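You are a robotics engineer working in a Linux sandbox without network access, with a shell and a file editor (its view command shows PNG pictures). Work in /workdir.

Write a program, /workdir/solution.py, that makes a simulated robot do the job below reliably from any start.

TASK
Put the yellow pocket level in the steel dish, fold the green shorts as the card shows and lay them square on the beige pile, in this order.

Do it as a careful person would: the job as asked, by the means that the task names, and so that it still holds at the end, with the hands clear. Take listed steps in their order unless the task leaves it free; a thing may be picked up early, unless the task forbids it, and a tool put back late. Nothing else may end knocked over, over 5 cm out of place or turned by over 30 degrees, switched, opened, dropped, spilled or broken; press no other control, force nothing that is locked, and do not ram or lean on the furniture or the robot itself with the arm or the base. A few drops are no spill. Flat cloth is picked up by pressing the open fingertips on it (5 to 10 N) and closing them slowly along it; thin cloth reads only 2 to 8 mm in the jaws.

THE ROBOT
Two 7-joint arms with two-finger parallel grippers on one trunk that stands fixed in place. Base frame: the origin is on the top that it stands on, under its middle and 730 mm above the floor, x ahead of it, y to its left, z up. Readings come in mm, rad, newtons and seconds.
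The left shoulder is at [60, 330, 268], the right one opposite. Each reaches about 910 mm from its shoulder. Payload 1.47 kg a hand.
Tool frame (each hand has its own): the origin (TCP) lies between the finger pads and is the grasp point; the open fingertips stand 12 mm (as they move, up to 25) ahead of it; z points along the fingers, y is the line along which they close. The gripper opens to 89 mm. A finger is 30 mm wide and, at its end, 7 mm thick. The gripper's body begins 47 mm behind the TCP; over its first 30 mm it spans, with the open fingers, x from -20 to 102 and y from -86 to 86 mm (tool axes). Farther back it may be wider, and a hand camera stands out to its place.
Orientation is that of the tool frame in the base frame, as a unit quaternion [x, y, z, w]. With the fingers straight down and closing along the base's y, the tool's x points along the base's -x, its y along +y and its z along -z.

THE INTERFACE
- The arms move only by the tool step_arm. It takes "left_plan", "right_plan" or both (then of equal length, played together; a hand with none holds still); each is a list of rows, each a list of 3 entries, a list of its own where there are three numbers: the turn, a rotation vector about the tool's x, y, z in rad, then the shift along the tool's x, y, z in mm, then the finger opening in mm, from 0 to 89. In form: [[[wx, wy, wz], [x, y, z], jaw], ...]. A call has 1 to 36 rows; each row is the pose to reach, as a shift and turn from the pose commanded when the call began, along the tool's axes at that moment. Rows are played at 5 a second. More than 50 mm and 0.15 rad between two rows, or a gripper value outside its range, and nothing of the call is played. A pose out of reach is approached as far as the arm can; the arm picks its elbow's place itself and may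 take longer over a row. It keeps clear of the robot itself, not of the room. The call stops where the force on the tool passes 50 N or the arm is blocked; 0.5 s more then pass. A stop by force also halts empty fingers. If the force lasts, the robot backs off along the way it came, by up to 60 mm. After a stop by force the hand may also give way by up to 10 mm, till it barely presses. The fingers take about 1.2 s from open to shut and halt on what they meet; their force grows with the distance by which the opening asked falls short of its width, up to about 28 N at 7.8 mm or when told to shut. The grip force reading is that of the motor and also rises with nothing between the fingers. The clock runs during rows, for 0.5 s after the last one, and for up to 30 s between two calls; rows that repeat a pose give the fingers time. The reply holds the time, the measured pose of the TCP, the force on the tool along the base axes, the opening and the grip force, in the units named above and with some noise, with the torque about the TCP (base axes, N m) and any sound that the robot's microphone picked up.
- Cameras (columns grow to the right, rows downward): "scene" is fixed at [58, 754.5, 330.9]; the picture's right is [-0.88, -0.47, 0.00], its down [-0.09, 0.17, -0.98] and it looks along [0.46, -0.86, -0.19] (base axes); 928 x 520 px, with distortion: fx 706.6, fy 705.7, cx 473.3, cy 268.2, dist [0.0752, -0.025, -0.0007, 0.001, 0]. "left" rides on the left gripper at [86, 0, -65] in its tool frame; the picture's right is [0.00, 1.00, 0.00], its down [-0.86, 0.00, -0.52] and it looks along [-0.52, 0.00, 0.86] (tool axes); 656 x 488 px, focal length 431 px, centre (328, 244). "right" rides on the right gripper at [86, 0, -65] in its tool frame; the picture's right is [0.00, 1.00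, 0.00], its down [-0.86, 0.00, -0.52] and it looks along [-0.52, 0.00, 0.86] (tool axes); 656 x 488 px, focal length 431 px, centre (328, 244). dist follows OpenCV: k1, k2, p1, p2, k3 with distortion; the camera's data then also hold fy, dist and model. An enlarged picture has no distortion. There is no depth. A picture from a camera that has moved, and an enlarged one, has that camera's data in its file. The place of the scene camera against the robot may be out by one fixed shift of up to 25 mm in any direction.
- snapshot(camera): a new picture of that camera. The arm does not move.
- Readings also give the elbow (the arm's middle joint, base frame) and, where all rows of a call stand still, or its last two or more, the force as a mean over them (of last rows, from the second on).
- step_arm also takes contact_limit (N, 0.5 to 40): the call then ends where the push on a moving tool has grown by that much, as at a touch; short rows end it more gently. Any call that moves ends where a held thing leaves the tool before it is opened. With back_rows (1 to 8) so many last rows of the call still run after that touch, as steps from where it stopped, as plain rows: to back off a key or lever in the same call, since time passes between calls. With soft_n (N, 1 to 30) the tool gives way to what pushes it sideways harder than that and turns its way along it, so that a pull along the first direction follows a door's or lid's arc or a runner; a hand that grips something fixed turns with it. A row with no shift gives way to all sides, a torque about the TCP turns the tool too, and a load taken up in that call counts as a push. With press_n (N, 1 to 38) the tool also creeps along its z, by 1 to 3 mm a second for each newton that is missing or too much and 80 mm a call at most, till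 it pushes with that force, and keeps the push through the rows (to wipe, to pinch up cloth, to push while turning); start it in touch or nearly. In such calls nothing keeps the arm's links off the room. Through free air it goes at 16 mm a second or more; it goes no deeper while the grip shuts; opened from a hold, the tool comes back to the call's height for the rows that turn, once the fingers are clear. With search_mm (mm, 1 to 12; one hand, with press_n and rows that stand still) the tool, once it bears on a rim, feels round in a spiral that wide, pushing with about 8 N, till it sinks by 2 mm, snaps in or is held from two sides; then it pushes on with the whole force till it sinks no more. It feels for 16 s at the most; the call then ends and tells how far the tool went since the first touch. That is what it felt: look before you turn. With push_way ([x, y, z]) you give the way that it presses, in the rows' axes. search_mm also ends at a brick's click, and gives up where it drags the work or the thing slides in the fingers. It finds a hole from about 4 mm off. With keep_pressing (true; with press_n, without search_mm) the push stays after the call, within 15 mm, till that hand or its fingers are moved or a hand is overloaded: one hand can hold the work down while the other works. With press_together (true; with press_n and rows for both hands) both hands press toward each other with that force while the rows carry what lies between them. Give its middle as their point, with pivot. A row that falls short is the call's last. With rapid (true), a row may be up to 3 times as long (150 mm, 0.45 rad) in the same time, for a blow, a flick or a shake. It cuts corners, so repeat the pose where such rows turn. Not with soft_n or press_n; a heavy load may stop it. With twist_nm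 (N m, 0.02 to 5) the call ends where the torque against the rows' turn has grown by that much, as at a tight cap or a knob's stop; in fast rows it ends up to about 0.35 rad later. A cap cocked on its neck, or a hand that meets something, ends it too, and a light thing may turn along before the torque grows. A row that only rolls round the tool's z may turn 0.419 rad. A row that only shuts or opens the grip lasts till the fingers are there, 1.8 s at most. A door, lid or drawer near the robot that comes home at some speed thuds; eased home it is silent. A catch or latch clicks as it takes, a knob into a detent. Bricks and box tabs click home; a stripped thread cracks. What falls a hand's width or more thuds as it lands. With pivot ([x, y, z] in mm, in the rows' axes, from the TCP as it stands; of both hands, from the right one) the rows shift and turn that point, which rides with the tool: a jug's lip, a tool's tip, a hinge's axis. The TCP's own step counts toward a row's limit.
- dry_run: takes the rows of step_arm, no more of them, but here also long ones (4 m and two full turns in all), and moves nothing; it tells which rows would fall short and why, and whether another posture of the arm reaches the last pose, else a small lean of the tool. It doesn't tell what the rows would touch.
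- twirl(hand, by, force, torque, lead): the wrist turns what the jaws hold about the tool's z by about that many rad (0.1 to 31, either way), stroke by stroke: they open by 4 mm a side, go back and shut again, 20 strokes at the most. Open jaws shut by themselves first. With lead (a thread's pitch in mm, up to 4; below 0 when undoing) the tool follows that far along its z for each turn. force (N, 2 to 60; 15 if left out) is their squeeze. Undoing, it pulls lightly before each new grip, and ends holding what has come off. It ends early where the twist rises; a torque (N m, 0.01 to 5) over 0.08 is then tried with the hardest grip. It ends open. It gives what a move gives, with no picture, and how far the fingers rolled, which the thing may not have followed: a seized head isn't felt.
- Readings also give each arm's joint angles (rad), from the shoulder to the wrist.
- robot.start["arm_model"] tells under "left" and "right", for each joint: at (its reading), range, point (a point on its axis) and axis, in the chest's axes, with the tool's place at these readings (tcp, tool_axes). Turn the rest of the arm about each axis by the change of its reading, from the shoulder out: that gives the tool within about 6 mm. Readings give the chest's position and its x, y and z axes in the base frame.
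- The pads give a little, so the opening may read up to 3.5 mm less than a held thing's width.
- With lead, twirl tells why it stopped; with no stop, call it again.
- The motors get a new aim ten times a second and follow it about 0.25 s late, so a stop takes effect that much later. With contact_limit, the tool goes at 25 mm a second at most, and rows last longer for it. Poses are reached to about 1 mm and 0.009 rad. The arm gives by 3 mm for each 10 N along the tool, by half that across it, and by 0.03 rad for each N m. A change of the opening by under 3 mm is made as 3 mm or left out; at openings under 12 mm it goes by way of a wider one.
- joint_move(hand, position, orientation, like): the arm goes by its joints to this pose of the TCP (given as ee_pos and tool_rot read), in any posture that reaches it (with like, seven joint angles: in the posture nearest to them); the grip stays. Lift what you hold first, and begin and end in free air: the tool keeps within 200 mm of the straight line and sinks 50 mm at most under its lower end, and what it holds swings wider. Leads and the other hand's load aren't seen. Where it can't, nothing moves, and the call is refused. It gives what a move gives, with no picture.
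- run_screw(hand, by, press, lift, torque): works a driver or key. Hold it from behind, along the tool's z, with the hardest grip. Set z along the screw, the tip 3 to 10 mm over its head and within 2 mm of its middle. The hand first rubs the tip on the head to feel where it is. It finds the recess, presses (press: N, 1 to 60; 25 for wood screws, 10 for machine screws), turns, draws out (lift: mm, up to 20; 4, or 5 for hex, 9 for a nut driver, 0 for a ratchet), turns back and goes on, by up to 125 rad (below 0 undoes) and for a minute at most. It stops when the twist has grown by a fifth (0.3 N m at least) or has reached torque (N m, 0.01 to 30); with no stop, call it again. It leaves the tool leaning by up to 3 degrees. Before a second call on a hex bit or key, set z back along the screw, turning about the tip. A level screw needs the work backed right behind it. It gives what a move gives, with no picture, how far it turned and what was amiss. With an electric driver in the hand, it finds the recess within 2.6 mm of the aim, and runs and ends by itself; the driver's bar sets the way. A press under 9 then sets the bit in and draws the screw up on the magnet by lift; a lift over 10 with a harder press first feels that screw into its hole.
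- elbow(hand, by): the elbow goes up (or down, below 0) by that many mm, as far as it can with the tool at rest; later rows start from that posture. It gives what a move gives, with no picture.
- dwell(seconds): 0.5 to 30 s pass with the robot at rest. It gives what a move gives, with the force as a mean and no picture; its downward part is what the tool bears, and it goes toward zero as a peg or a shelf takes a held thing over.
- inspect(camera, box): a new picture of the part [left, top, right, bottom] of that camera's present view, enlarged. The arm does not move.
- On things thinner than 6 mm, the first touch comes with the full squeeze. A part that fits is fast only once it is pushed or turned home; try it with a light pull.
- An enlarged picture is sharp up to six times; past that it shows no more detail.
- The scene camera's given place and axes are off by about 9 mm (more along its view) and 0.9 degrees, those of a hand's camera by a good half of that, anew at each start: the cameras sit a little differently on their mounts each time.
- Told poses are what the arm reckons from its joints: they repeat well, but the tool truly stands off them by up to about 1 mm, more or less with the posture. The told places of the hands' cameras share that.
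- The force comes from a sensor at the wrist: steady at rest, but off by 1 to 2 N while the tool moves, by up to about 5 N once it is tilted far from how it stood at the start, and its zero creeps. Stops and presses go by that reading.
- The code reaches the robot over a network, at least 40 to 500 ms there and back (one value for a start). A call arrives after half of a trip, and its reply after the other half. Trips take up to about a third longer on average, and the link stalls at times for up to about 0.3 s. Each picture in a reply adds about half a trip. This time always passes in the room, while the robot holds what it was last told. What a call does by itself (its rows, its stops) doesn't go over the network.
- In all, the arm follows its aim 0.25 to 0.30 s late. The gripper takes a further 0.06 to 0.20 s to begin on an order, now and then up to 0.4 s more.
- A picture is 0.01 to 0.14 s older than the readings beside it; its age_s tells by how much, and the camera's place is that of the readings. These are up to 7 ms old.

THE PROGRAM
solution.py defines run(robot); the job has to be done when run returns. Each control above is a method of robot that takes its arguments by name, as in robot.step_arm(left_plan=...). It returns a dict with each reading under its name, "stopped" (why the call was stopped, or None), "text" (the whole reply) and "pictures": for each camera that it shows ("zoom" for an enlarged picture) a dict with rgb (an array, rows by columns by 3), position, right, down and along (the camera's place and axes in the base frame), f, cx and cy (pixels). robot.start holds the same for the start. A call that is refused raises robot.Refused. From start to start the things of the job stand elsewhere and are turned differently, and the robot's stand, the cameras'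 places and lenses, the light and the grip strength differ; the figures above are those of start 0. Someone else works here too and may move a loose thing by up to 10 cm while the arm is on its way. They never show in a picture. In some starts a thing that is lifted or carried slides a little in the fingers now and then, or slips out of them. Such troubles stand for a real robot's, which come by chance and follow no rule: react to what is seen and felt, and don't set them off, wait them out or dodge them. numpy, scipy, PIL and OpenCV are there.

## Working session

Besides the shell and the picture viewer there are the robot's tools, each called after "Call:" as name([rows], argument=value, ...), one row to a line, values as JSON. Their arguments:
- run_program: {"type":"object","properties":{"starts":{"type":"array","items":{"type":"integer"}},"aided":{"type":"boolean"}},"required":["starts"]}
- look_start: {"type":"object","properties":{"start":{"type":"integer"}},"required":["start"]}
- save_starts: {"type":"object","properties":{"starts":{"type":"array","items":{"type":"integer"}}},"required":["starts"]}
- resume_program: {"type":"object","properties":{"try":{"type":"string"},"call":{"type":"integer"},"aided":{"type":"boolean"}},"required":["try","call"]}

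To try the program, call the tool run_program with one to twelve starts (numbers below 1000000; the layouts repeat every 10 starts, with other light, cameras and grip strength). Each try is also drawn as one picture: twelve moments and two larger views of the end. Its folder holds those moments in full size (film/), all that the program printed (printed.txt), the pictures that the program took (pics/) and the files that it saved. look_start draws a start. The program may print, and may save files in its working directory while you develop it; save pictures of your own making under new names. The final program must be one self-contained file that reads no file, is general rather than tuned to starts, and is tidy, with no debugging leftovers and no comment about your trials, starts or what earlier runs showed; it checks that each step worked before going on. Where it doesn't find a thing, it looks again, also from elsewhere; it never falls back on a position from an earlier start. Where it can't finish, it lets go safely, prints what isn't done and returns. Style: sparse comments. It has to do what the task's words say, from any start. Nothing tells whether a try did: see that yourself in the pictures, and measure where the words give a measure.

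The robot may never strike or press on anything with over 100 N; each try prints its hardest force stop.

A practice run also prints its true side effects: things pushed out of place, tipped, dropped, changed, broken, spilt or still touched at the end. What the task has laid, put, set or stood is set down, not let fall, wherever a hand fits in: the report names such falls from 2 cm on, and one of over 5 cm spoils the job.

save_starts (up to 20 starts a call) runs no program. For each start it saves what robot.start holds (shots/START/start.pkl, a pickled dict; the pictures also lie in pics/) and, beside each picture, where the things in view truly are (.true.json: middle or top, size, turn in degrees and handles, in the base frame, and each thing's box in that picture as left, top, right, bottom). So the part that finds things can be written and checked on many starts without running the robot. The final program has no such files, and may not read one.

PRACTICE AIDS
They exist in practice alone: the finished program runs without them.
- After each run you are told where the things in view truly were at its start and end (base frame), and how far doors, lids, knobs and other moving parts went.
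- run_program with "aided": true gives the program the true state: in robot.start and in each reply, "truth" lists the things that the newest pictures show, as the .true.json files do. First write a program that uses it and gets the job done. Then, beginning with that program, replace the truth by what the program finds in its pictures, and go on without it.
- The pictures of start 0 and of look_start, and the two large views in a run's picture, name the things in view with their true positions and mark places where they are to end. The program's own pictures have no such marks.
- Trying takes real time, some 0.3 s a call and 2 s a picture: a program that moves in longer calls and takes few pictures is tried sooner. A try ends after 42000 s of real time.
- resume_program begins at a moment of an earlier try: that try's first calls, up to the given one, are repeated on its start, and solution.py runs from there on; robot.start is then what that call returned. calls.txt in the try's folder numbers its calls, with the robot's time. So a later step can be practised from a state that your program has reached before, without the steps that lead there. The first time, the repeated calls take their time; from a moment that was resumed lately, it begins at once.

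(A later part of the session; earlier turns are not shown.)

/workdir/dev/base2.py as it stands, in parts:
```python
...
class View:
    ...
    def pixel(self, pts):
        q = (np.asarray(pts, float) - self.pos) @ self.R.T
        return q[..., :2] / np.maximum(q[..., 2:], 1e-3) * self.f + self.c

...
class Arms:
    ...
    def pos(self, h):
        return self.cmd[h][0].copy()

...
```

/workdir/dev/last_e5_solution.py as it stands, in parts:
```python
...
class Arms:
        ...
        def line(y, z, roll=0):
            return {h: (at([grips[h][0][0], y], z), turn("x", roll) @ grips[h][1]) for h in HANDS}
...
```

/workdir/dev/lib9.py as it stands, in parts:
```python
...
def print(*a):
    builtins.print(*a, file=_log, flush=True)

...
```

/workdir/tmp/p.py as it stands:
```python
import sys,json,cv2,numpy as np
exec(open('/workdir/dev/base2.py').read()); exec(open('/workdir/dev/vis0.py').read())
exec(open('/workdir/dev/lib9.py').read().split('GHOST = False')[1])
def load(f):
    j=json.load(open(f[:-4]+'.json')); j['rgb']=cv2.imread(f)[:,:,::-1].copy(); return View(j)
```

View /workdir/tmp/a.png

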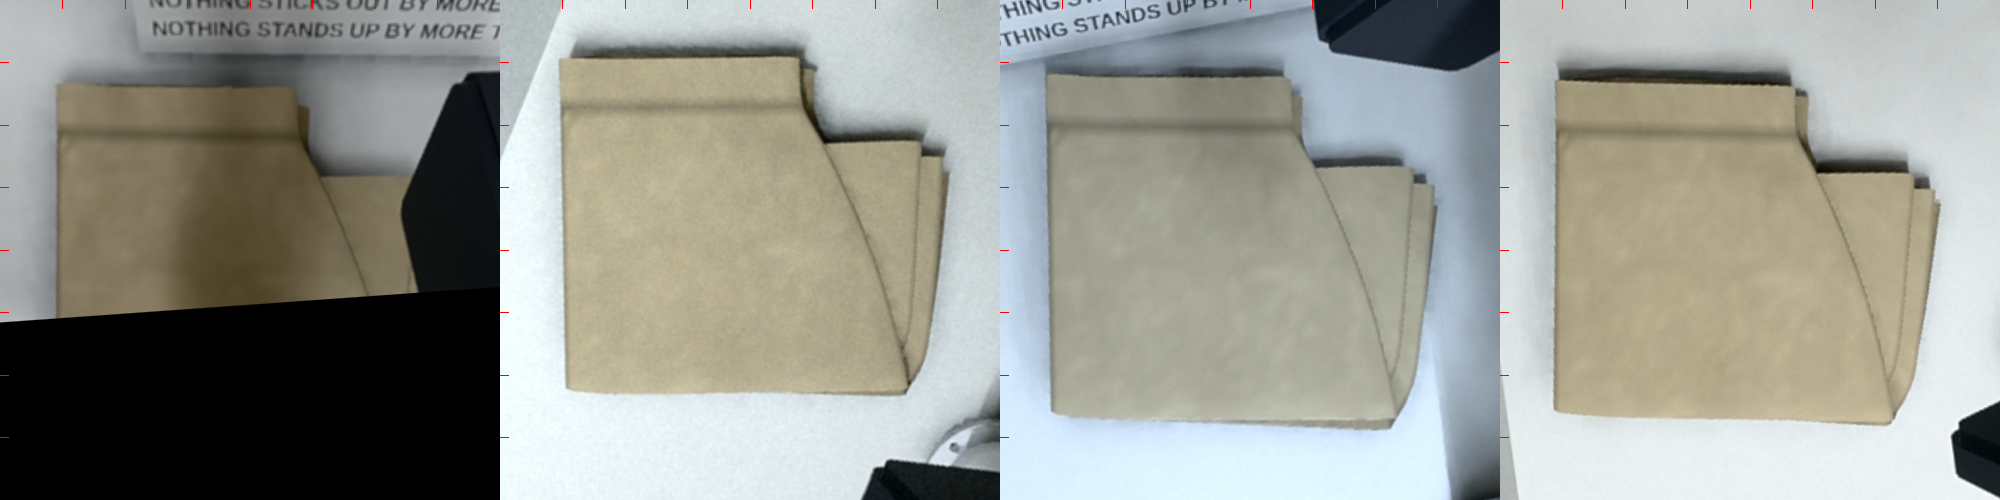

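```bash
cd /workdir; cat > tmp/q.py <<'E'
exec(open('/workdir/tmp/p.py').read())
import glob
rows=[]
for k in range(10):
    fs=sorted(glob.glob(f'/workdir/runs/010_start{20+k}/pics/0*[tf]t.png')+glob.glob(f'/workdir/runs/010_start{20+k}/pics/0*right.png'))
    fs=[f for f in sorted(set(fs)) if '000_' not in f]
    vs=[load(f) for f in fs]
    if k==0: print([(f[-13:],v.pos.round()) for f,v in zip(fs,vs)])
    X,Y=np.meshgrid(np.arange(760,-60,-2.5),np.arange(860,-760,-2.5),indexing='ij')
    best=np.full(X.shape,1e9); out=np.zeros(X.shape+(3,),np.uint8)
    for v in vs:
        px=v.pixel(np.dstack([X,Y,0*X+8])).astype('f4')
        d=np.linalg.norm((px-v.c)/[328,244],axis=-1)+5*((np.abs(px-v.c)>[326,242]).any(-1))
        im=cv2.remap(v.rgb,px[...,0],px[...,1],1); m=d<best; out[m]=im[m]; best=np.minimum(best,d)
    cv2.putText(out,'L%d'%k,(5,20),0,0.7,(255,0,0),2)
    rows.append(out[:,:,::-1])
rows+= [0*rows[0]]*2
cv2.imwrite('/workdir/tmp/a.png',np.vstack([np.hstack(rows[i:i+3]) for i in range(0,12,3)]))
E
python3 tmp/q.py
```

```text
[('003_right.png', array([ 301., -329.,  660.])), ('/005_left.png', array([330.,  81., 661.])), ('/008_left.png', array([300., 560., 660.])), ('/010_left.png', array([270., 560., 560.])), ('/013_left.png', array([250., 329., 560.]))]
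```

View /workdir/tmp/a.png

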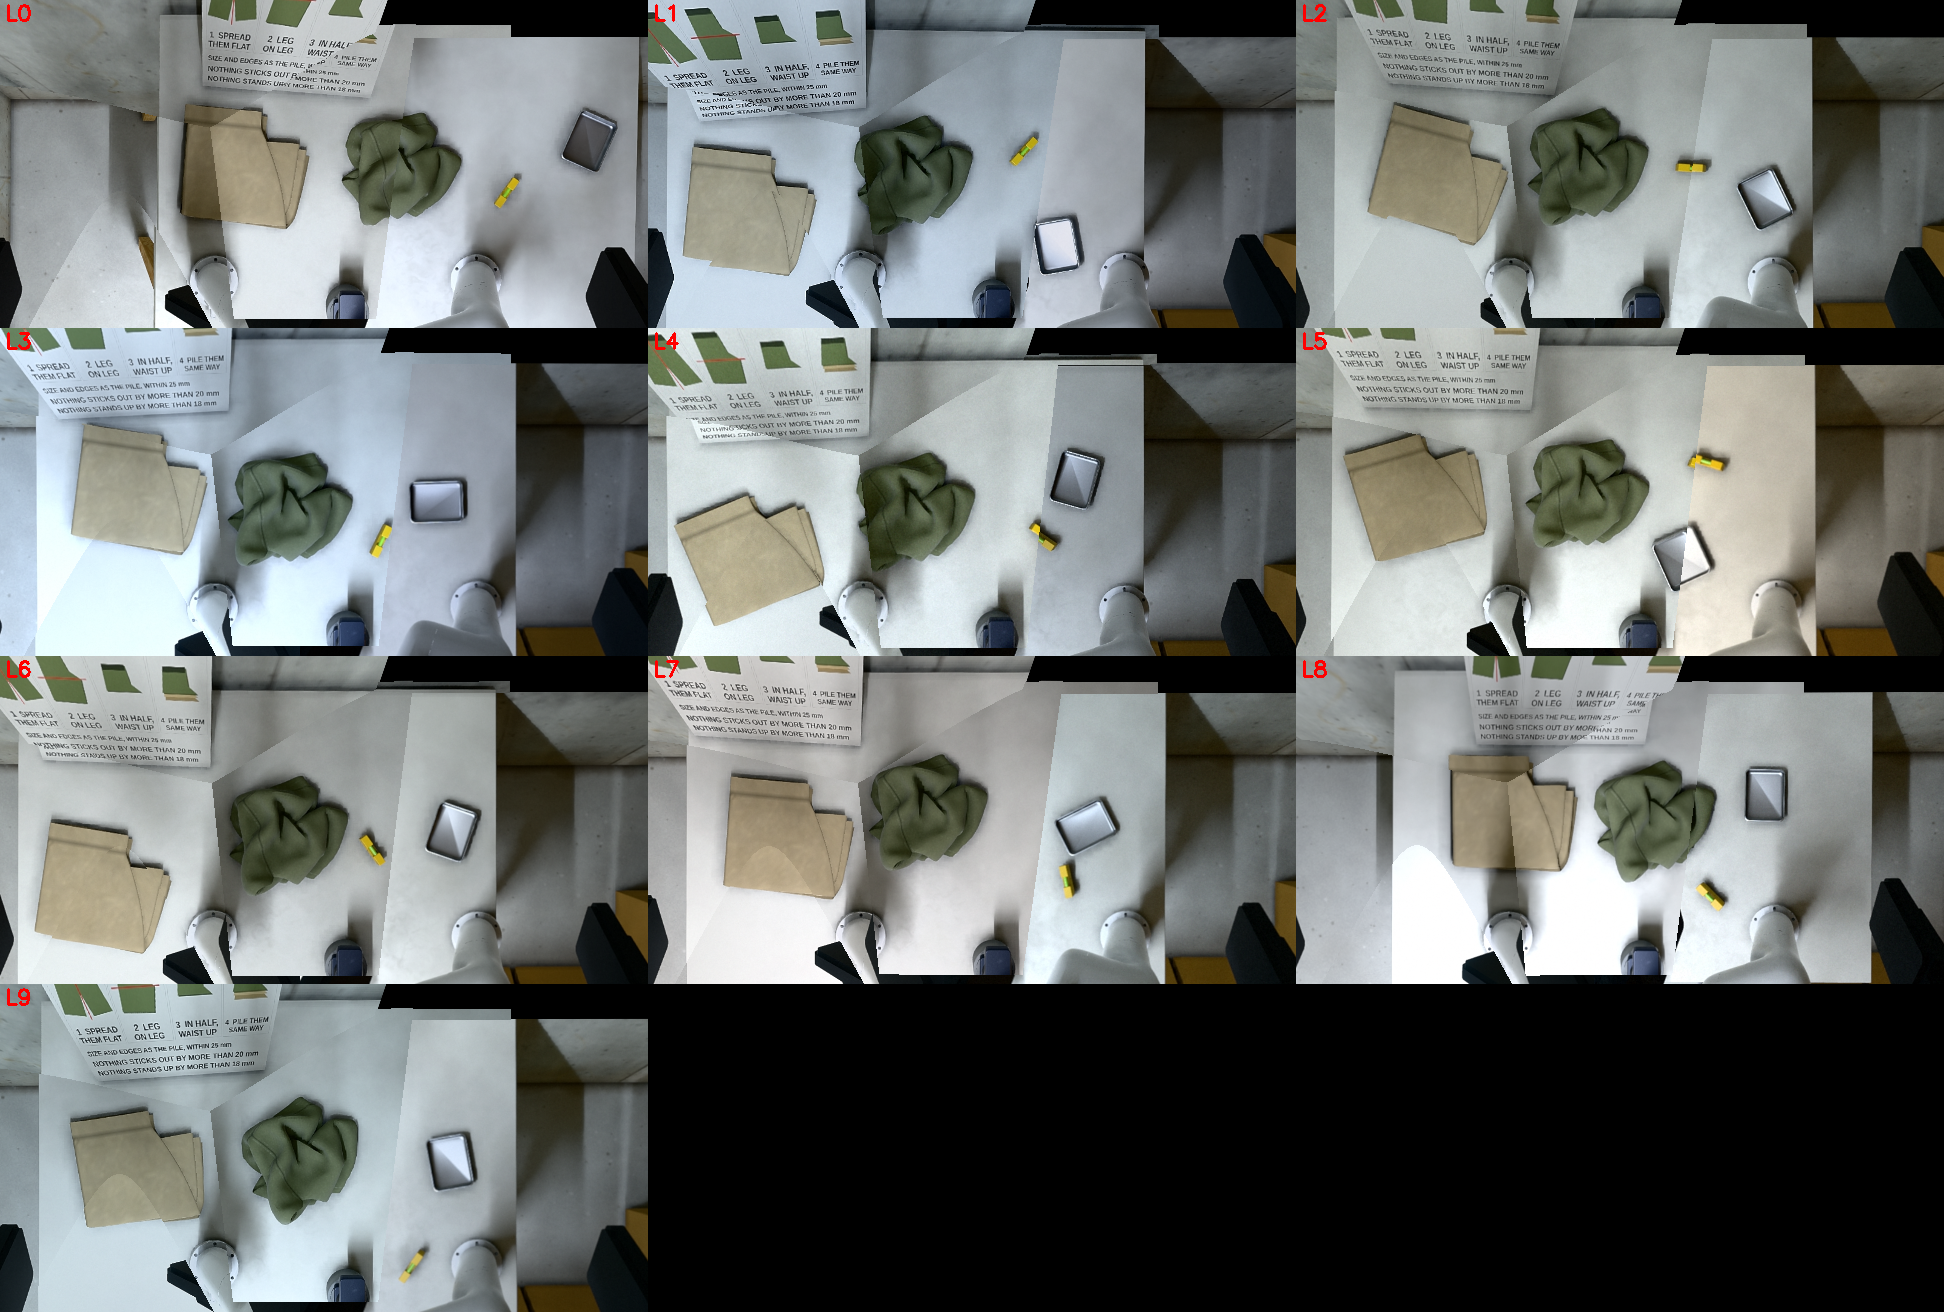

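```bash
mkdir -p /workdir/src; cd /workdir/src; cat > a_geo.py <<'E'
"""Puts the pocket level in the dish, then spreads and folds the shorts and lays them on the pile.

Lengths are in mm and angles in degrees, in the robot's base frame.
"""
from collections import namedtuple

import cv2
import numpy as np
from scipy.optimize import least_squares
from scipy.spatial import cKDTree
from scipy.spatial.transform import Rotation as Rot

HANDS = ("left", "right")
OTHER = {"left": "right", "right": "left"}
SIDE = {"left": 1.0, "right": -1.0}
CAMERA_AT = np.array([86.0, 0.0, -65.0])
CAMERA_TILT = 31.15

LEVEL = np.array([80.0, 18.0, 31.0])
DISH = np.array([130.0, 100.0, 20.0])
CARD = np.array([160.0, 420.0])
CARD_LEAN = 0.62
PILE_TOP = 32.0
# Outline of a folded pair from the corner where its two folds meet: x toward the waistband, y to the left.
FOLDED = np.array([[0, 0], [0, -272], [40, -290], [185, -303], [200, -288], [198, -208], [225, -192], [265, -190], [265, 0]], float)


class Trouble(Exception):
    """A step did not come out as it should; the job can be taken up again."""


# Geometry

def wrap(deg):
    return (deg + 180.0) % 360.0 - 180.0


def norm(v):
    return np.linalg.norm(v, axis=-1)


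def unit(v):
    v = np.asarray(v, float)
    return v / (norm(v) + 1e-12)


def perp(v):
    return np.array([-v[1], v[0]])


def angle(v):
    return float(np.degrees(np.arctan2(v[1], v[0])))


def way(deg):
    return np.array([np.cos(np.radians(deg)), np.sin(np.radians(deg))])


def at(xy, z):
    return np.array([xy[0], xy[1], z], float)


def turn(axis, deg):
    return Rot.from_euler(axis, deg, degrees=True).as_matrix()


def tool(heading):
    """Fingers straight down, with the camera on the `heading` side."""
    return turn("z", heading) @ np.diag([1.0, -1.0, -1.0])


def swung(R, toward, deg):
    """R with the fingertips swung toward a level direction."""
    return Rot.from_rotvec(np.radians(deg) * at(-perp(unit(toward)), 0)).as_matrix() @ R


def split(R):
    """The heading of a tool orientation and the rotation vector that swings it from straight down."""
    swing = Rot.align_vectors([R[:, 2]], [[0, 0, -1.0]])[0]
    return angle(swing.inv().apply(R[:, 0])), swing.as_rotvec()


class Frame:
    """A place and a direction on the table."""

    def __init__(self, origin, yaw):
        self.origin, self.yaw = np.array(origin[:2], float), float(yaw)
        self.axes = np.array([way(yaw), way(yaw + 90)])

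    def out(self, local):
        return self.origin + np.asarray(local, float) @ self.axes

    def into(self, points):
        return (np.asarray(points, float) - self.origin) @ self.axes.T

    def beyond(self, points, size):
        """Signed distance of points from a box of that size centred here."""
        q = np.abs(self.into(points)) - np.asarray(size)[:2] / 2
        return norm(np.maximum(q, 0)) + np.minimum(q.max(-1), 0)


def resampled(polygon, step=2.0):
    ring = np.vstack([polygon, polygon[:1]])
    s = np.r_[0, np.cumsum(norm(np.diff(ring, axis=0)))]
    t = np.arange(0, s[-1], step)
    return np.stack([np.interp(t, s, ring[:, k]) for k in (0, 1)], 1)


def area(polygon):
    return cv2.contourArea(np.float32(polygon), True)


def middle(polygon):
    m = cv2.moments(np.float32(polygon))
    return np.array([m["m10"], m["m01"]]) / m["m00"]


def fitted(shape, outline, guess):
    """The frame near `guess` in which a shape lies best on an outline, and the typical distance left."""
    tree, points = cKDTree(outline), resampled(shape, 6.0)

    def miss(p):
        return tree.query(Frame(p[:2], p[2]).out(points))[0]

    fit = least_squares(miss, [*guess.origin, guess.yaw], loss="soft_l1", f_scale=3.0, x_scale=[1, 1, 0.3], diff_step=None, max_nfev=60)
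    return Frame(fit.x[:2], fit.x[2]), float(np.mean(fit.fun))

E
cat > b_see.py <<'E'

# Pictures

class View:
    """A hand camera's picture, with its colours taken relative to the bare table."""

    def __init__(self, picture):
        self.rgb = np.asarray(picture["rgb"])
        self.pos = np.array(picture["position"], float)
        self.R = np.array([picture["right"], picture["down"], picture["along"]], float)
        self.f = float(picture["f"])
        self.c = np.array([picture["cx"], picture["cy"]], float) - 0.5
        im = cv2.GaussianBlur(self.rgb.astype(np.float32), (0, 0), 1.0) + 6
        red, blue, light = np.log(im[..., 0] / im[..., 1]), np.log(im[..., 2] / im[..., 1]), im.mean(-1)
        plain = (np.abs(red) < 0.25) & (np.abs(blue) < 0.25) & (light < 250)
        if plain.sum() < 500:
            plain[:] = True
        plain &= light >= np.percentile(light[plain], 60)
        self.red, self.blue = red - np.median(red[plain]), blue - np.median(blue[plain])
        self.light = light / np.median(light[plain])

    def green(self):
        return ((-self.red - 0.4 * self.blue > 0.1) & (self.red < -0.005) & (self.blue < -0.09)
                & ((self.light > 0.2) | (self.blue < -0.3)))

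    def beige(self):
        return (self.red > 0.03) & (self.blue < -0.1) & (self.blue > -0.75) & (self.light > 0.25)

    def yellow(self):
        return (self.blue < -0.75) & (self.light > 0.3) & ((self.red > 0.03) | (self.light > 0.45))

    def pixel(self, points):
        q = (np.asarray(points, float) - self.pos) @ self.R.T
        return q[..., :2] / np.maximum(q[..., 2:], 1e-3) * self.f + self.c

    def shows(self, points, z, margin=4):
        px = self.pixel(np.c_[points, np.full(len(points), z)])
        return (px > margin).all(1) & (px < np.array(self.rgb.shape[1::-1]) - 1 - margin).all(1)

    def ray(self, px):
        d = (np.asarray(px, float) - self.c) / self.f
        return np.concatenate([d, np.ones_like(d[..., :1])], -1) @ self.R

    def on_level(self, px, z):
        d = self.ray(px)
        return (self.pos + d * (z - self.pos[2]) / np.minimum(d[..., 2:], -0.1))[..., :2]

    def from_above(self, image, grid, z):
        px = self.pixel(np.dstack([grid, np.full(grid.shape[:2], z)])).astype(np.float32)
        return cv2.remap(image.astype(np.float32), px[..., 0], px[..., 1], cv2.INTER_LINEAR, borderMode=cv2.BORDER_REPLICATE)

    def outlines(self, mask, z):
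        """Counter-clockwise outlines of a mask's patches as they lie at height z, the largest first."""
        mask = cv2.morphologyEx(mask.astype(np.uint8), cv2.MORPH_OPEN, np.ones((3, 3)))
        found = []
        for contour in cv2.findContours(mask, cv2.RETR_EXTERNAL, cv2.CHAIN_APPROX_NONE)[0]:
            if cv2.contourArea(contour) > 60:
                outline = resampled(self.on_level(contour[:, 0], z))
                found.append(outline if area(outline) > 0 else outline[::-1])
        return sorted(found, key=area, reverse=True)


def grid_about(centre, half, step):
    s = np.arange(-half, half + step / 2, step)
    return np.asarray(centre[:2]) + np.dstack(np.meshgrid(s, s))


def find_level(view):
    mask = view.yellow()
    if mask.sum() < 60:
        return None
    mask &= view.light > 0.55 * np.percentile(view.light[mask], 90)
    mask = cv2.morphologyEx(mask.astype(np.uint8), cv2.MORPH_CLOSE, np.ones((7, 7)))
    for outline in view.outlines(mask, LEVEL[2] * 0.6):
        centre, size, yaw = cv2.minAreaRect(np.float32(outline))
        if 62 < max(size) < 118 and 11 < min(size) < 52 and centre[0] > -50 and view.shows(outline, LEVEL[2] * 0.6).all():
            return Frame(centre, yaw if size[0] > size[1] else yaw + 90)
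    return None


def find_dish(view, centre, half):
    """The rectangle of the dish's size whose four sides stand out most from a plain surround."""
    step = 2.0
    grid = grid_about(centre, half + 100, step)
    grey = cv2.GaussianBlur(view.from_above(np.log(view.light), grid, DISH[2]), (0, 0), 0.8)
    slope = np.dstack([cv2.Sobel(grey, cv2.CV_32F, 1, 0), cv2.Sobel(grey, cv2.CV_32F, 0, 1)]) / 8
    slope *= view.shows(grid.reshape(-1, 2), DISH[2]).reshape(grey.shape + (1,))
    tinted = view.from_above(view.green() | view.beige(), grid, DISH[2])
    around = grid_about((0, 0), 100, step)

    def mean_over(image, where):
        return cv2.matchTemplate(np.float32(image), np.float32(where) / where.sum(), cv2.TM_CCORR)

    best = 0.0, None
    for yaw in range(0, 180, 5):
        frame = Frame((0, 0), yaw)
        local, off = frame.into(around), frame.beyond(around, DISH)
        sides = []
        for k in (0, 1):
            across = np.minimum(np.abs(slope @ frame.axes[k]), 0.2)
            for sign in (1, -1):
                side = (np.abs(sign * local[..., k] - DISH[k] / 2 + 1) < 4) & (np.abs(local[..., 1 - k]) < DISH[1 - k] / 2 - 12)
                sides.append(mean_over(across, side))
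        score = np.prod(np.maximum(sides, 1e-4), axis=0) ** 0.25
        score -= mean_over(np.minimum(norm(slope), 0.2), (off > 14) & (off < 26)) + 0.1 * mean_over(tinted, off < 0)
        r, c = np.unravel_index(np.argmax(score), score.shape)
        if score[r, c] > best[0]:
            best = score[r, c], Frame(grid[r + len(around) // 2, c + len(around) // 2], yaw)
    print("dish score %.3f" % best[0])  #dev
    return best[1] if best[0] > 0.035 else None


def find_pile(view):
    for outline in view.outlines(view.beige(), PILE_TOP)[:3]:
        if not 45000 < area(outline) < 90000:
            continue
        guesses = [Frame(middle(outline) - Frame((0, 0), yaw).out(middle(FOLDED)), yaw) for yaw in range(0, 360, 45)]
        frame, miss = min((fitted(FOLDED, outline, guess) for guess in guesses), key=lambda fit: fit[1])
        print("pile miss %.1f" % miss)  #dev
        if miss < 9:
            return Frame(frame.origin, wrap(frame.yaw))
    return None


def find_card(views):
    """The footprint of the leaning card, from its lines of print."""
    rays = []
    for view in views:
        light = view.rgb.astype(np.float32).mean(-1) + 6
        paper = cv2.morphologyEx(light, cv2.MORPH_CLOSE, np.ones((9, 9)))
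        tinted = cv2.dilate((view.blue < -0.2).astype(np.uint8), np.ones((9, 9))) > 0
        ink = (light < 0.72 * paper) & (paper * view.light > 0.4 * light) & ~tinted
        dense = cv2.blur(ink.astype(np.float32), (31, 25)) > 0.1
        count, labels = cv2.connectedComponents(dense.astype(np.uint8))
        for label in range(1, count):
            px = np.argwhere(ink & (labels == label))[:, ::-1]
            if len(px) > 600 and np.ptp(view.on_level(px, 0), axis=0).max() > 210 and view.on_level(px, 0)[:, 0].min() > 300:
                rays.append((view, px))
    if not rays:
        return None
    view, px = max(rays, key=lambda found: len(found[1]))
    low = view.on_level(px, 15)
    yaw = max(np.arange(-30, 30, 0.5), key=lambda a: (np.histogram(low @ way(a), np.arange(0, 1200, 3))[0] ** 2).sum())
    front = np.percentile(low @ way(yaw), 1) - 15
    normal, along = at(way(yaw), -CARD_LEAN), []
    for view, px in rays:
        d = view.ray(px)
        along.append((view.pos + d * ((front - view.pos @ normal) / (d @ normal))[:, None])[:, :2] @ way(yaw + 90))
    right = min(np.percentile(a, 0.5) for a in along) - 25
    return Frame(Frame((0, 0), yaw).out(np.array([front, right]) + CARD / 2), yaw)

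E
cat > ../tmp/p.py <<'E'
import sys,json,glob,time
exec(open('/workdir/src/a_geo.py').read()); exec(open('/workdir/src/b_see.py').read())
np.set_printoptions(precision=1,suppress=True,linewidth=200)
def load(f):
    j=json.load(open(f[:-4]+'.json')); j['rgb']=cv2.imread(f)[:,:,::-1].copy(); return View(j)
def survey(k):
    return [load(f) for f in sorted(glob.glob(f'/workdir/runs/010_start{20+k}/pics/0*t.png')) if '000_' not in f]
def truth(k):
    T={}
    for t in json.load(open(f'/workdir/runs/010_start{20+k}/truth.json')):
        for e in t or []:
            if 'centre' in e or e['name'] not in T: T.setdefault(e['name'],e); T[e['name']]=e if 'centre' in e else T[e['name']]
    return T
def rect(view, centre, theta, half, mm, z=8.0):
    s = np.arange(half, -half, -mm)
    U, V = np.meshgrid(s, s, indexing="ij")
    P = np.array(centre[:2]) + U[..., None] * way(theta) + V[..., None] * way(theta + 90)
    px = view.pixel(np.dstack([P, np.full_like(U, z)])).astype(np.float32)
    return cv2.remap(view.rgb, px[..., 0], px[..., 1], cv2.INTER_LINEAR)[:,:,::-1].copy()
def fs(f): return 'None' if f is None else '(%.0f,%.0f,%.1f)'%(*f.origin,f.yaw)
E
cat > ../tmp/q.py <<'E'
exec(open('/workdir/tmp/p.py').read())
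for k in range(10):
    V=survey(k); T=truth(k)
    print('== L',k,{n[:12]:(e.get('centre') or e.get('top'))[:2]+[e.get('yaw')] for n,e in T.items() if 'green' not in n})
    t=time.time()
    print(' level',[fs(find_level(v)) for v in V[:3]])
    print(' dish',[fs(find_dish(v,v.pos,340)) for v in V[:3]])
    P=[find_pile(v) for v in V[1:4]]
    e=T.get('folded beige shorts')
    print(' pile',[fs(p) for p in P],[ (Frame(e['centre'],e['yaw']+90).into(p.origin), round(p.yaw-e['yaw']-90,1)) for p in P if p and e])
    print(' card',fs(find_card(V[:3])),'%.1fs'%(time.time()-t))
E
python3 ../tmp/q.py | awk '/^dish score|^pile miss/{printf "%s ",$3; next}{print}'
```

```text
== L 0 {'yellow pocke': [279.0, -401.0, 145.0], 'steel dish': [407.0, -601.0, -113.0], 'folding card': [612.0, 145.0, -95.0], 'folded beige': [345.0, 255.0, -95.0]}
 level ['(281,-405,144.5)', 'None', '(142,480,21.9)']Traceback (most recent call last):
  File "/workdir/src/../tmp/q.py", line 7, in <module>
    print(' dish',[fs(find_dish(v,v.pos,340)) for v in V[:3]])
                      ~~~~~~~~~^^^^^^^^^^^^^
  File "<string>", line 103, in find_dish
  File "<string>", line 92, in mean_over
cv2.error: OpenCV(4.12.0) /io/opencv/modules/imgproc/src/templmatch.cpp:1168: error: (-215:Assertion failed) (depth == CV_8U || depth == CV_32F) && type == _templ.type() && _img.dims() <= 2 in function 'matchTemplate'
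```

```bash
cd /workdir/src; sed -i 's|np.float32(where) / where.sum()|np.float32(where / where.sum())|' b_see.py; python3 ../tmp/q.py | grep -v '^dish score\|^pile miss' ; python3 ../tmp/q.py | grep '^dish score\|^pile miss' | awk '{printf "%s ",$3}'
```

```text
== L 0 {'yellow pocke': [279.0, -401.0, 145.0], 'steel dish': [407.0, -601.0, -113.0], 'folding card': [612.0, 145.0, -95.0], 'folded beige': [345.0, 255.0, -95.0]}
 level ['(281,-405,144.5)', 'None', '(142,480,21.9)']
 dish ['(407,-607,155.0)', 'None', '(76,332,80.0)']
 pile ['(229,416,-6.1)', '(225,417,-5.4)', 'None'] [(array([-130. ,  150.5]), -1.1), (array([-133.7,  151.3]), -0.4)]
 card (607,132,-5.0) 1.9s
== L 1 {'yellow pocke': [373.0, -72.0, -42.0], 'steel dish': [140.0, -160.0, -80.0], 'folding card': [542.0, 535.0, -85.0], 'folded beige': [227.0, 604.0, -95.0]}
 level ['(379,-75,138.1)', '(383,-77,137.5)', 'None']
 dish ['(151,-175,10.0)', '(161,-160,10.0)', '(133,875,105.0)']
 pile ['None', '(127,769,-6.9)', '(115,780,-6.6)'] [(array([-114.1,  155.6]), -1.9), (array([-126.7,  165.7]), -1.6)]
 card (594,10,5.0) 1.7s
== L 2 {'yellow pocke': [344.0, -123.0, -94.0], 'steel dish': [266.0, -310.0, -64.0], 'folding card': [626.0, 422.0, -94.0], 'folded beige': [326.0, 499.0, -104.0]}
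 level ['(344,-122,86.4)', '(341,-130,86.3)', 'None']
 dish ['(267,-323,25.0)', '(65,304,15.0)', '(62,900,90.0)']
 pile ['None', '(233,681,-15.7)', '(242,679,-15.7)'] [(array([-134.3,  153.7]), -1.7), (array([-125.4,  153.8]), -1.7)]
 card (616,403,-3.5) 1.9s
== L 3 {'yellow pocke': [227.0, -83.0, 154.0], 'steel dish': [318.0, -234.0, -178.0], 'folded beige': [355.0, 509.0, -98.0]}
 level ['(235,-80,154.2)', '(232,-89,153.2)', 'None']
 dish ['(328,-243,90.0)', '(324,-244,90.0)', 'None']
 pile ['None', '(246,680,-8.6)', '(248,685,-8.7)'] [(array([-131.3,  154.2]), -0.6), (array([-130.6,  159.2]), -0.7)]
 card (623,493,3.0) 1.9s
== L 4 {'yellow pocke': [241.0, -124.0, 55.0], 'steel dish': [386.0, -208.0, -106.0], 'folding card': [561.0, 528.0, -87.0]}
 level ['(237,-125,55.9)', '(245,-131,55.9)', 'None']
 dish ['(380,-218,165.0)', '(392,-212,165.0)', '(84,837,10.0)']
 pile ['None', '(25,682,22.2)', '(26,690,22.2)'] []
 card (584,35,3.0) 1.8s
== L 5 {'yellow pocke': [417.0, -161.0, 72.0], 'steel dish': [186.0, -99.0, 114.0], 'folding card': [645.0, 479.0, -91.0], 'folded beige': [355.0, 545.0, -73.0]}
 level ['(425,-170,72.4)', '(414,-160,71.9)', 'None']
 dish ['(203,-116,15.0)', '(192,-96,25.0)', 'None']
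 pile ['None', '(181,660,15.6)', '(179,654,15.6)'] [(array([-132.5,  160.5]), -1.4), (array([-136.4,  155.8]), -1.4)]
 card (637,469,-1.0) 1.7s
== L 6 {'yellow pocke': [276.0, -66.0, -144.0], 'steel dish': [323.0, -267.0, -109.0], 'folding card': [570.0, 542.0, -92.0]}
 level ['(275,-69,37.1)', '(277,-68,36.5)', 'None']
 dish ['(320,-276,160.0)', '(328,-259,160.0)', 'None']
 pile ['None', '(81,769,-9.8)', '(76,772,-9.7)'] []
 card (550,54,-2.0) 1.7s
== L 7 {'yellow pocke': [198.0, -185.0, -168.0], 'steel dish': [330.0, -230.0, -153.0], 'folded beige': [310.0, 507.0, -94.0]}
 level ['(201,-190,15.2)', '(203,-182,8.5)', 'None']
 dish ['(343,-242,115.0)', '(336,-229,120.0)', '(108,890,105.0)']
 pile ['None', '(190,672,-5.6)', '(192,673,-5.8)'] [(array([-131.4,  156.7]), -1.6), (array([-129.8,  157.3]), -1.8)]
 card (621,499,-3.5) 1.7s
== L 8 {'yellow pocke': [147.0, -170.0, -135.0], 'steel dish': [400.0, -306.0, -91.0], 'folding card': [620.0, 200.0, -90.0], 'folded beige': [369.0, 318.0, -90.0]}
 level ['(166,-181,45.2)', 'None', 'None']
 dish ['(414,-318,0.0)', '(168,326,0.0)', '(169,336,0.0)']
 pile ['(240,472,-1.3)', '(239,475,-1.1)', 'None'] [(array([-129.4,  153.9]), -1.3), (array([-129.7,  157.1]), -1.1)]
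 card (618,218,-0.5) 1.7s
== L 9 {'yellow pocke': [61.0, -172.0, 145.0], 'steel dish': [313.0, -265.0, -80.0], 'folded beige': [306.0, 510.0, -81.0]}
 level ['None', '(57,-179,144.9)', 'None']
 dish ['(316,-276,10.0)', '(314,-255,10.0)', '(106,856,100.0)']
 pile ['None', '(148,640,8.1)', '(156,643,8.1)'] [(array([-135.8,  152.6]), -0.9), (array([-127.3,  155. ]), -0.9)]
 card (608,383,3.5) 1.8s
0.142 0.034 0.038 3.9 4.2 0.155 0.083 0.042 1.7 1.6 0.123 0.042 0.036 24.7 2.5 2.6 0.152 0.141 0.026 27.5 3.2 3.6 0.156 0.143 0.043 2.0 2.0 0.097 0.120 0.025 2.8 2.3 0.153 0.077 0.033 1.8 1.6 0.098 0.094 0.044 27.2 1.9 2.0 0.154 0.045 0.051 4.0 2.6 18.9 0.141 0.081 0.039 25.7 1.8 1.9 
```

```bash
cd /workdir/src; python3 - <<'E'
s=open('b_see.py').read()
s=s.replace("paper = cv2.morphologyEx(light, cv2.MORPH_CLOSE, np.ones((9, 9)))","paper = cv2.morphologyEx(light, cv2.MORPH_CLOSE, np.ones((1, 9)))")
s=s.replace("best[0] > 0.035","best[0] > 0.06").replace("(31, 25)) > 0.1","(31, 25)) > 0.08")
open('b_see.py','w').write(s)
E
cat > ../tmp/q.py <<'E'
exec(open('/workdir/tmp/p.py').read())
im=np.full((760,800,3),255,np.uint8)
for k in range(10):
    V=survey(k); T=truth(k)
    c=T.get('folding card')
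    print('L',k,'card',fs(find_card(V[:3])),c and (c['centre'],c['yaw']+90))
    e=T.get('folded beige shorts')
    for v in V[2:4]:
        p=find_pile(v)
        if p and e:
            Q=Frame(p.origin,e['yaw']+90).into(v.outlines(v.beige(),32)[0])
            cv2.polylines(im,[np.int32(np.c_[80-Q[:,1]*2,680-Q[:,0]*2])],True,[int(x) for x in np.random.randint(0,220,3)])
Q=FOLDED;cv2.polylines(im,[np.int32(np.c_[80-Q[:,1]*2,680-Q[:,0]*2])],True,(0,0,255),2)
for g in range(0,320,20):
    cv2.line(im,(80+2*g,740),(80+2*g,760-(g%100>0)*12),(0,0,0)); cv2.line(im,(0+(g%100>0)*12,680-2*g),(20,680-2*g),(0,0,0))
cv2.imwrite('/workdir/tmp/a.png',im)
E
python3 ../tmp/q.py | grep -v '^dish score\|^pile miss'
```

```text
L 0 card (607,131,-5.0) ([612.0, 145.0, 130.0], -5.0)
L 1 card (549,516,5.0) ([542.0, 535.0, 130.0], 5.0)
L 2 card (616,402,-3.5) ([626.0, 422.0, 130.0], -4.0)
L 3 card (623,494,3.0) None
L 4 card (557,539,3.0) ([561.0, 528.0, 130.0], 3.0)
L 5 card (637,469,-1.0) ([645.0, 479.0, 130.0], -1.0)
L 6 card (567,530,-2.0) ([570.0, 542.0, 130.0], -2.0)
L 7 card (621,500,-3.5) None
L 8 card (618,217,0.0) ([620.0, 200.0, 130.0], 0.0)
L 9 card (608,383,3.5) None
```

View /workdir/tmp/a.png

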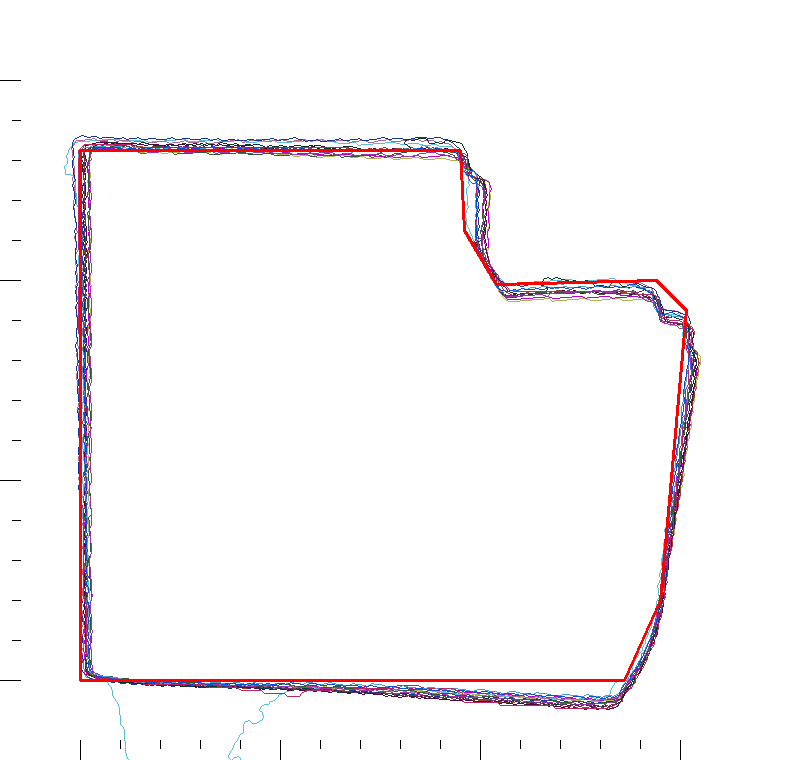

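```bash
cd /workdir/src; python3 - <<'E'
s=open('a_geo.py').read()
i=s.index('FOLDED = '); j=s.index('\n',i)
s=s[:i]+'''FOLDED = np.array([[0, 0], [-12, -265], [15, -281], [45, -290], [160, -306], [180, -300], [193, -286], [193, -210],
                   [212, -201], [248, -200], [264, -188], [266, 0]], float)'''+s[j:]
s=s.replace(", diff_step=None","")
open('a_geo.py','w').write(s)
E
cat > c_cloth.py <<'E'

# The shorts' outline

Corner = namedtuple("Corner", "point ahead behind")  # with the ways of its two edges, counter-clockwise


def bends(outline, k=12):
    a, b = outline - np.roll(outline, k, 0), np.roll(outline, -k, 0) - outline
    return np.degrees(np.arctan2(a[:, 0] * b[:, 1] - a[:, 1] * b[:, 0], (a * b).sum(1)))


def corner_at(outline, i):
    ahead, behind = (unit(np.diff(outline.take([i + 4 * s, i + 25 * s], 0, mode="wrap"), axis=0)[0]) for s in (1, -1))
    return Corner(outline[i], ahead, behind)


def corner_near(outline, point, reach=25):
    near = norm(outline - point) < reach
    return corner_at(outline, int(np.argmax(np.where(near, bends(outline), -999)))) if near.any() else None


def outermost(outline, direction):
    return corner_near(outline, outline[np.argmax(outline @ way(direction))])


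def sharp_bends(outline, least=38):
    bend = bends(outline)
    return np.flatnonzero((bend > least) & (bend >= np.max([np.roll(bend, k) for k in range(-10, 11)], axis=0)))


def find_waist(outline, direction):
    """The corners, counter-clockwise, of a waistband that lies open on one side of the outline."""
    bend, n, best = bends(outline), len(outline), None
    for i in sharp_bends(outline, 30):
        for j in sharp_bends(outline, 30):
            chord = outline[j] - outline[i]
            inward = perp(unit(chord))
            if not 295 < norm(chord) < 380 or inward @ way(direction) > -0.7:
                continue
            bow = np.abs((outline.take(np.arange(i, i + (j - i) % n), 0, mode="wrap") - outline[i]) @ inward).max()
            seams = min(unit(outline[(i - 55) % n] - outline[i]) @ inward, unit(outline[(j + 55) % n] - outline[j]) @ inward)
            score = bend[i] + bend[j] - bow
            print("   waist?", outline[i], outline[j], "bow %.0f seams %.2f bends %.0f %.0f" % (bow, seams, bend[i], bend[j]))  #dev
            if bow < 42 and seams > 0.7 and (best is None or score > best[0]):
                best = score, (corner_at(outline, i), corner_at(outline, j))
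    return best and best[1]


def inside(outline, points):
    contour = np.float32(outline)
    return np.array([cv2.pointPolygonTest(contour, (float(x), float(y)), False) > 0 for x, y in points])


def inner_hems(outline, body):
    """The legs' inner hem corners, left then right, in a frame that points up the centre seam from the waist."""
    local = body.into(outline)
    across = np.arange(-110.0, 111.0, 2.0)
    seam, hem = 0.0, -400.0
    for _ in range(3):
        bare = across[~inside(local, np.c_[np.full(len(across), hem + 30), across])]
        runs = [run for run in np.split(bare, np.flatnonzero(np.diff(bare) > 3) + 1) if len(run)]
        gap = min(runs, key=lambda run: np.abs(run - seam).min()) if runs else [seam]
        corners = []
        for side, edge in ((1, gap[-1]), (-1, gap[0])):
            strip = local[(np.abs(local[:, 1] - edge - side * 28) < 12) & (np.abs(local[:, 0] + 420) < 110)]
            if not len(strip):
                return None
            corners.append([strip[:, 0].min(), edge])
        hem, seam = np.max(corners, axis=0)[0], np.mean(corners, axis=0)[1]
    return np.array(corners)


def folded_edge(outline, yaw):
    """A frame on the far end of the straight edge of shorts that lie leg on leg, pointing to the waist."""
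    frame = Frame(middle(outline), yaw)
    for _ in range(4):
        local = frame.into(outline)
        top = np.percentile(local[:, 0], 94)
        stations = np.arange(top - 260, top - 40, 10)
        edge = [local[np.abs(local[:, 0] - s) < 5, 1].max(initial=-500) for s in stations]
        slope, offset = np.polyfit(stations, edge, 1)
        frame = Frame(frame.out([top, offset + slope * top]), frame.yaw + np.degrees(np.arctan(slope)))
    return frame


def span_at(local, x):
    """The right and left ends of an outline's cross-section."""
    band = local[np.abs(local[:, 0] - x) < 8, 1]
    return (band.min(), band.max()) if len(band) else (0.0, 0.0)

E
sed -i "s|exec(open('/workdir/src/b_see.py').read())|exec(open('/workdir/src/b_see.py').read()); exec(open('/workdir/src/c_cloth.py').read())|" ../tmp/p.py
cat > ../tmp/q.py <<'E'
exec(open('/workdir/tmp/p.py').read())
ims=[]
def over(run,z):
    out=[]
    for f in sorted(glob.glob(f'/workdir/runs/{run}/pics/*t.json')):
        j=json.load(open(f))
        if abs(j['position'][2]-z)<3 and abs(j['position'][0]-350)<3 and abs(j['position'][1]-40)<3: out.append(f[:-5]+'.png')
    return load(out[-1])
def draw(v,P,pts=()):
    im=rect(v,(350,40),0,350,1.2,6)
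    t=lambda Q: np.int32(np.c_[(390-Q[:,1])/1.2,(700-Q[:,0])/1.2])
    cv2.polylines(im,[t(P)],True,(0,0,255))
    for p in pts: cv2.circle(im,tuple(t(np.array([p]))[0].tolist()),4,(255,255,0),2)
    ims.append(im)
for s in (6,16,56,86,96):
    v=over(f'019_start{s}',620); P=v.outlines(v.green(),6)[0]
    w=find_waist(P,0); pts=[]
    if w:
        B=Frame((w[0].point+w[1].point)/2,angle(w[1].point-w[0].point)-90)
        I=inner_hems(P,B); print(s,'area',area(P),fs(B),I.tolist(),[np.round(span_at(B.into(P),x)) for x in (-100,-200,-330)])
        pts=[w[0].point,w[1].point,*B.out(I)]
    draw(v,P,pts)
v=over('019_start6',600); P=v.outlines(v.green(),10)[0]
F=folded_edge(P,-15); L=F.into(P); print(fs(F),area(P),L.min(0),L.max(0),[np.round(span_at(L,x)) for x in range(-30,-480,-50)])
draw(v,P,[F.origin])
cv2.imwrite('/workdir/tmp/a.png',np.vstack([np.hstack(ims[:3]),np.hstack(ims[3:])]))
E
python3 ../tmp/q.py
```

```text
   waist? [163.8  -9.3] [210.2 288.9] bow 462 seams -0.98 bends 75 36
   waist? [ 594.3 -144.8] [590.5 209.5] bow 31 seams 0.93 bends 60 71
6 area 202696.3827228403 (592,32,0.6) [[-451.33985309280223, 18.0], [-434.31669296530595, -34.0]] [array([-202.,  221.]), array([-210.,  255.]), array([-237.,  268.])]
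   waist? [ 153.9 -227.5] [131.7  91. ] bow 485 seams -0.95 bends 97 58
   waist? [ 612.2 -129.9] [595.2 239.9] bow 16 seams 0.94 bends 83 97
16 area 214179.1788048146 (604,55,2.6) [[-472.28774944655083, 34.0], [-439.74735193446116, -18.0]] [array([-219.,  224.]), array([-245.,  253.]), array([-259.,  267.])]
   waist? [158.5 -18.5] [285.8 304.4] bow 454 seams -0.77 bends 47 33
   waist? [158.5 -18.5] [262.2 308.6] bow 459 seams -0.81 bends 47 107
   waist? [158.5 -18.5] [249.  301.7] bow 460 seams -0.83 bends 47 148
   waist? [ 213.2 -222.8] [147.8  75.2] bow 460 seams -0.96 bends 30 63
   waist? [ 607.5 -117.1] [582.8 238.8] bow 9 seams 0.93 bends 85 103
56 area 208633.28449299894 (595,61,4.0) [[-453.0093966206681, 38.0], [-452.07914911463325, -42.0]] [array([-223.,  220.]), array([-259.,  250.]), array([-276.,  269.])]
   waist? [166.8 -25.7] [226.6 313.4] bow 458 seams -0.86 bends 77 63
   waist? [ 195.1 -238.3] [159.5 100.7] bow 459 seams -0.92 bends 84 75
   waist? [ 608.7 -145. ] [592.6 222.3] bow 25 seams 0.88 bends 76 60
86 area 205375.95437217032 (601,39,2.5) [[-437.9990589119102, 68.0], [-435.4836338016425, -36.0]] [array([-222.,  241.]), array([-244.,  276.]), array([-241.,  295.])]
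   waist? [172.3  59.8] [ 65.  411.2] bow 450 seams -0.06 bends 54 131
   waist? [172.3  59.8] [ 19.1 351. ] bow 448 seams -1.00 bends 54 103
   waist? [172.3  59.8] [ 47.5 357.4] bow 451 seams -0.72 bends 54 128
   waist? [176.4  -5.2] [ 84.3 339.9] bow 463 seams -1.00 bends 80 87
   waist? [176.4  -5.2] [ 91.4 320.2] bow 463 seams -1.00 bends 80 154
   waist? [176.4  -5.2] [120.9 308.7] bow 458 seams -1.00 bends 80 140
   waist? [176.4  -5.2] [130.  302.7] bow 457 seams -1.00 bends 80 159
   waist? [176.4  -5.2] [143.9 308.8] bow 453 seams -1.00 bends 80 135
   waist? [176.4  -5.2] [144.8 299.2] bow 453 seams -1.00 bends 80 151
   waist? [ 154.3 -245.9] [172.3  59.8] bow 458 seams -1.00 bends 134 54
   waist? [ 137.3 -259.4] [172.3  59.8] bow 463 seams -1.00 bends 136 54
   waist? [ 134. -278.] [172.3  59.8] bow 464 seams -1.00 bends 130 54
   waist? [ 140.8 -303.6] [172.3  59.8] bow 461 seams -1.00 bends 154 54
   waist? [ 140.8 -303.6] [176.4  -5.2] bow 452 seams -0.09 bends 154 80
   waist? [ 182.9 -292.4] [172.3  59.8] bow 451 seams -1.00 bends 73 54
   waist? [ 188.3 -298.1] [172.3  59.8] bow 450 seams -0.99 bends 47 54
   waist? [ 167.8 -291.6] [172.3  59.8] bow 454 seams -1.00 bends 121 54
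   waist? [ 147.7 -313.5] [172.3  59.8] bow 459 seams -1.00 bends 77 54
   waist? [ 147.7 -313.5] [176.4  -5.2] bow 452 seams -0.95 bends 77 80
   waist? [ 121.9 -336.1] [176.4  -5.2] bow 453 seams -0.52 bends 34 80
   waist? [  91.7 -357.3] [176.4  -5.2] bow 452 seams -0.62 bends 66 80
   waist? [ 165.1 -344.8] [176.4  -5.2] bow 450 seams 0.03 bends 50 80
   waist? [ 188.3 -327.8] [176.4  -5.2] bow 449 seams 0.10 bends 34 80
   waist? [ 265.  -253.6] [172.3  59.8] bow 450 seams -0.94 bends 123 54
   waist? [ 256.9 -239.3] [172.3  59.8] bow 450 seams -0.94 bends 85 54
   waist? [ 328.4 -217.8] [172.3  59.8] bow 446 seams -0.84 bends 40 54
   waist? [ 605.3 -140.9] [595.2 217.2] bow 24 seams 0.94 bends 75 92
96 area 218184.92179043335 (600,38,1.6) [[-437.0533787857509, 28.0], [-429.2514543300231, -28.0]] [array([-217.,  218.]), array([-245.,  241.]), array([-249.,  260.])]
(600,104,-15.0) 115378.87441174628 [-490.2 -279.7] [6.3 2.9] [array([-180.,  -12.]), array([-202.,    3.]), array([-229.,    2.]), array([-240.,   -0.]), array([-248.,   -1.]), array([-257.,   -2.]), array([-272.,   -8.]), array([-276.,   -6.]), array([-279.,   -5.])]
```

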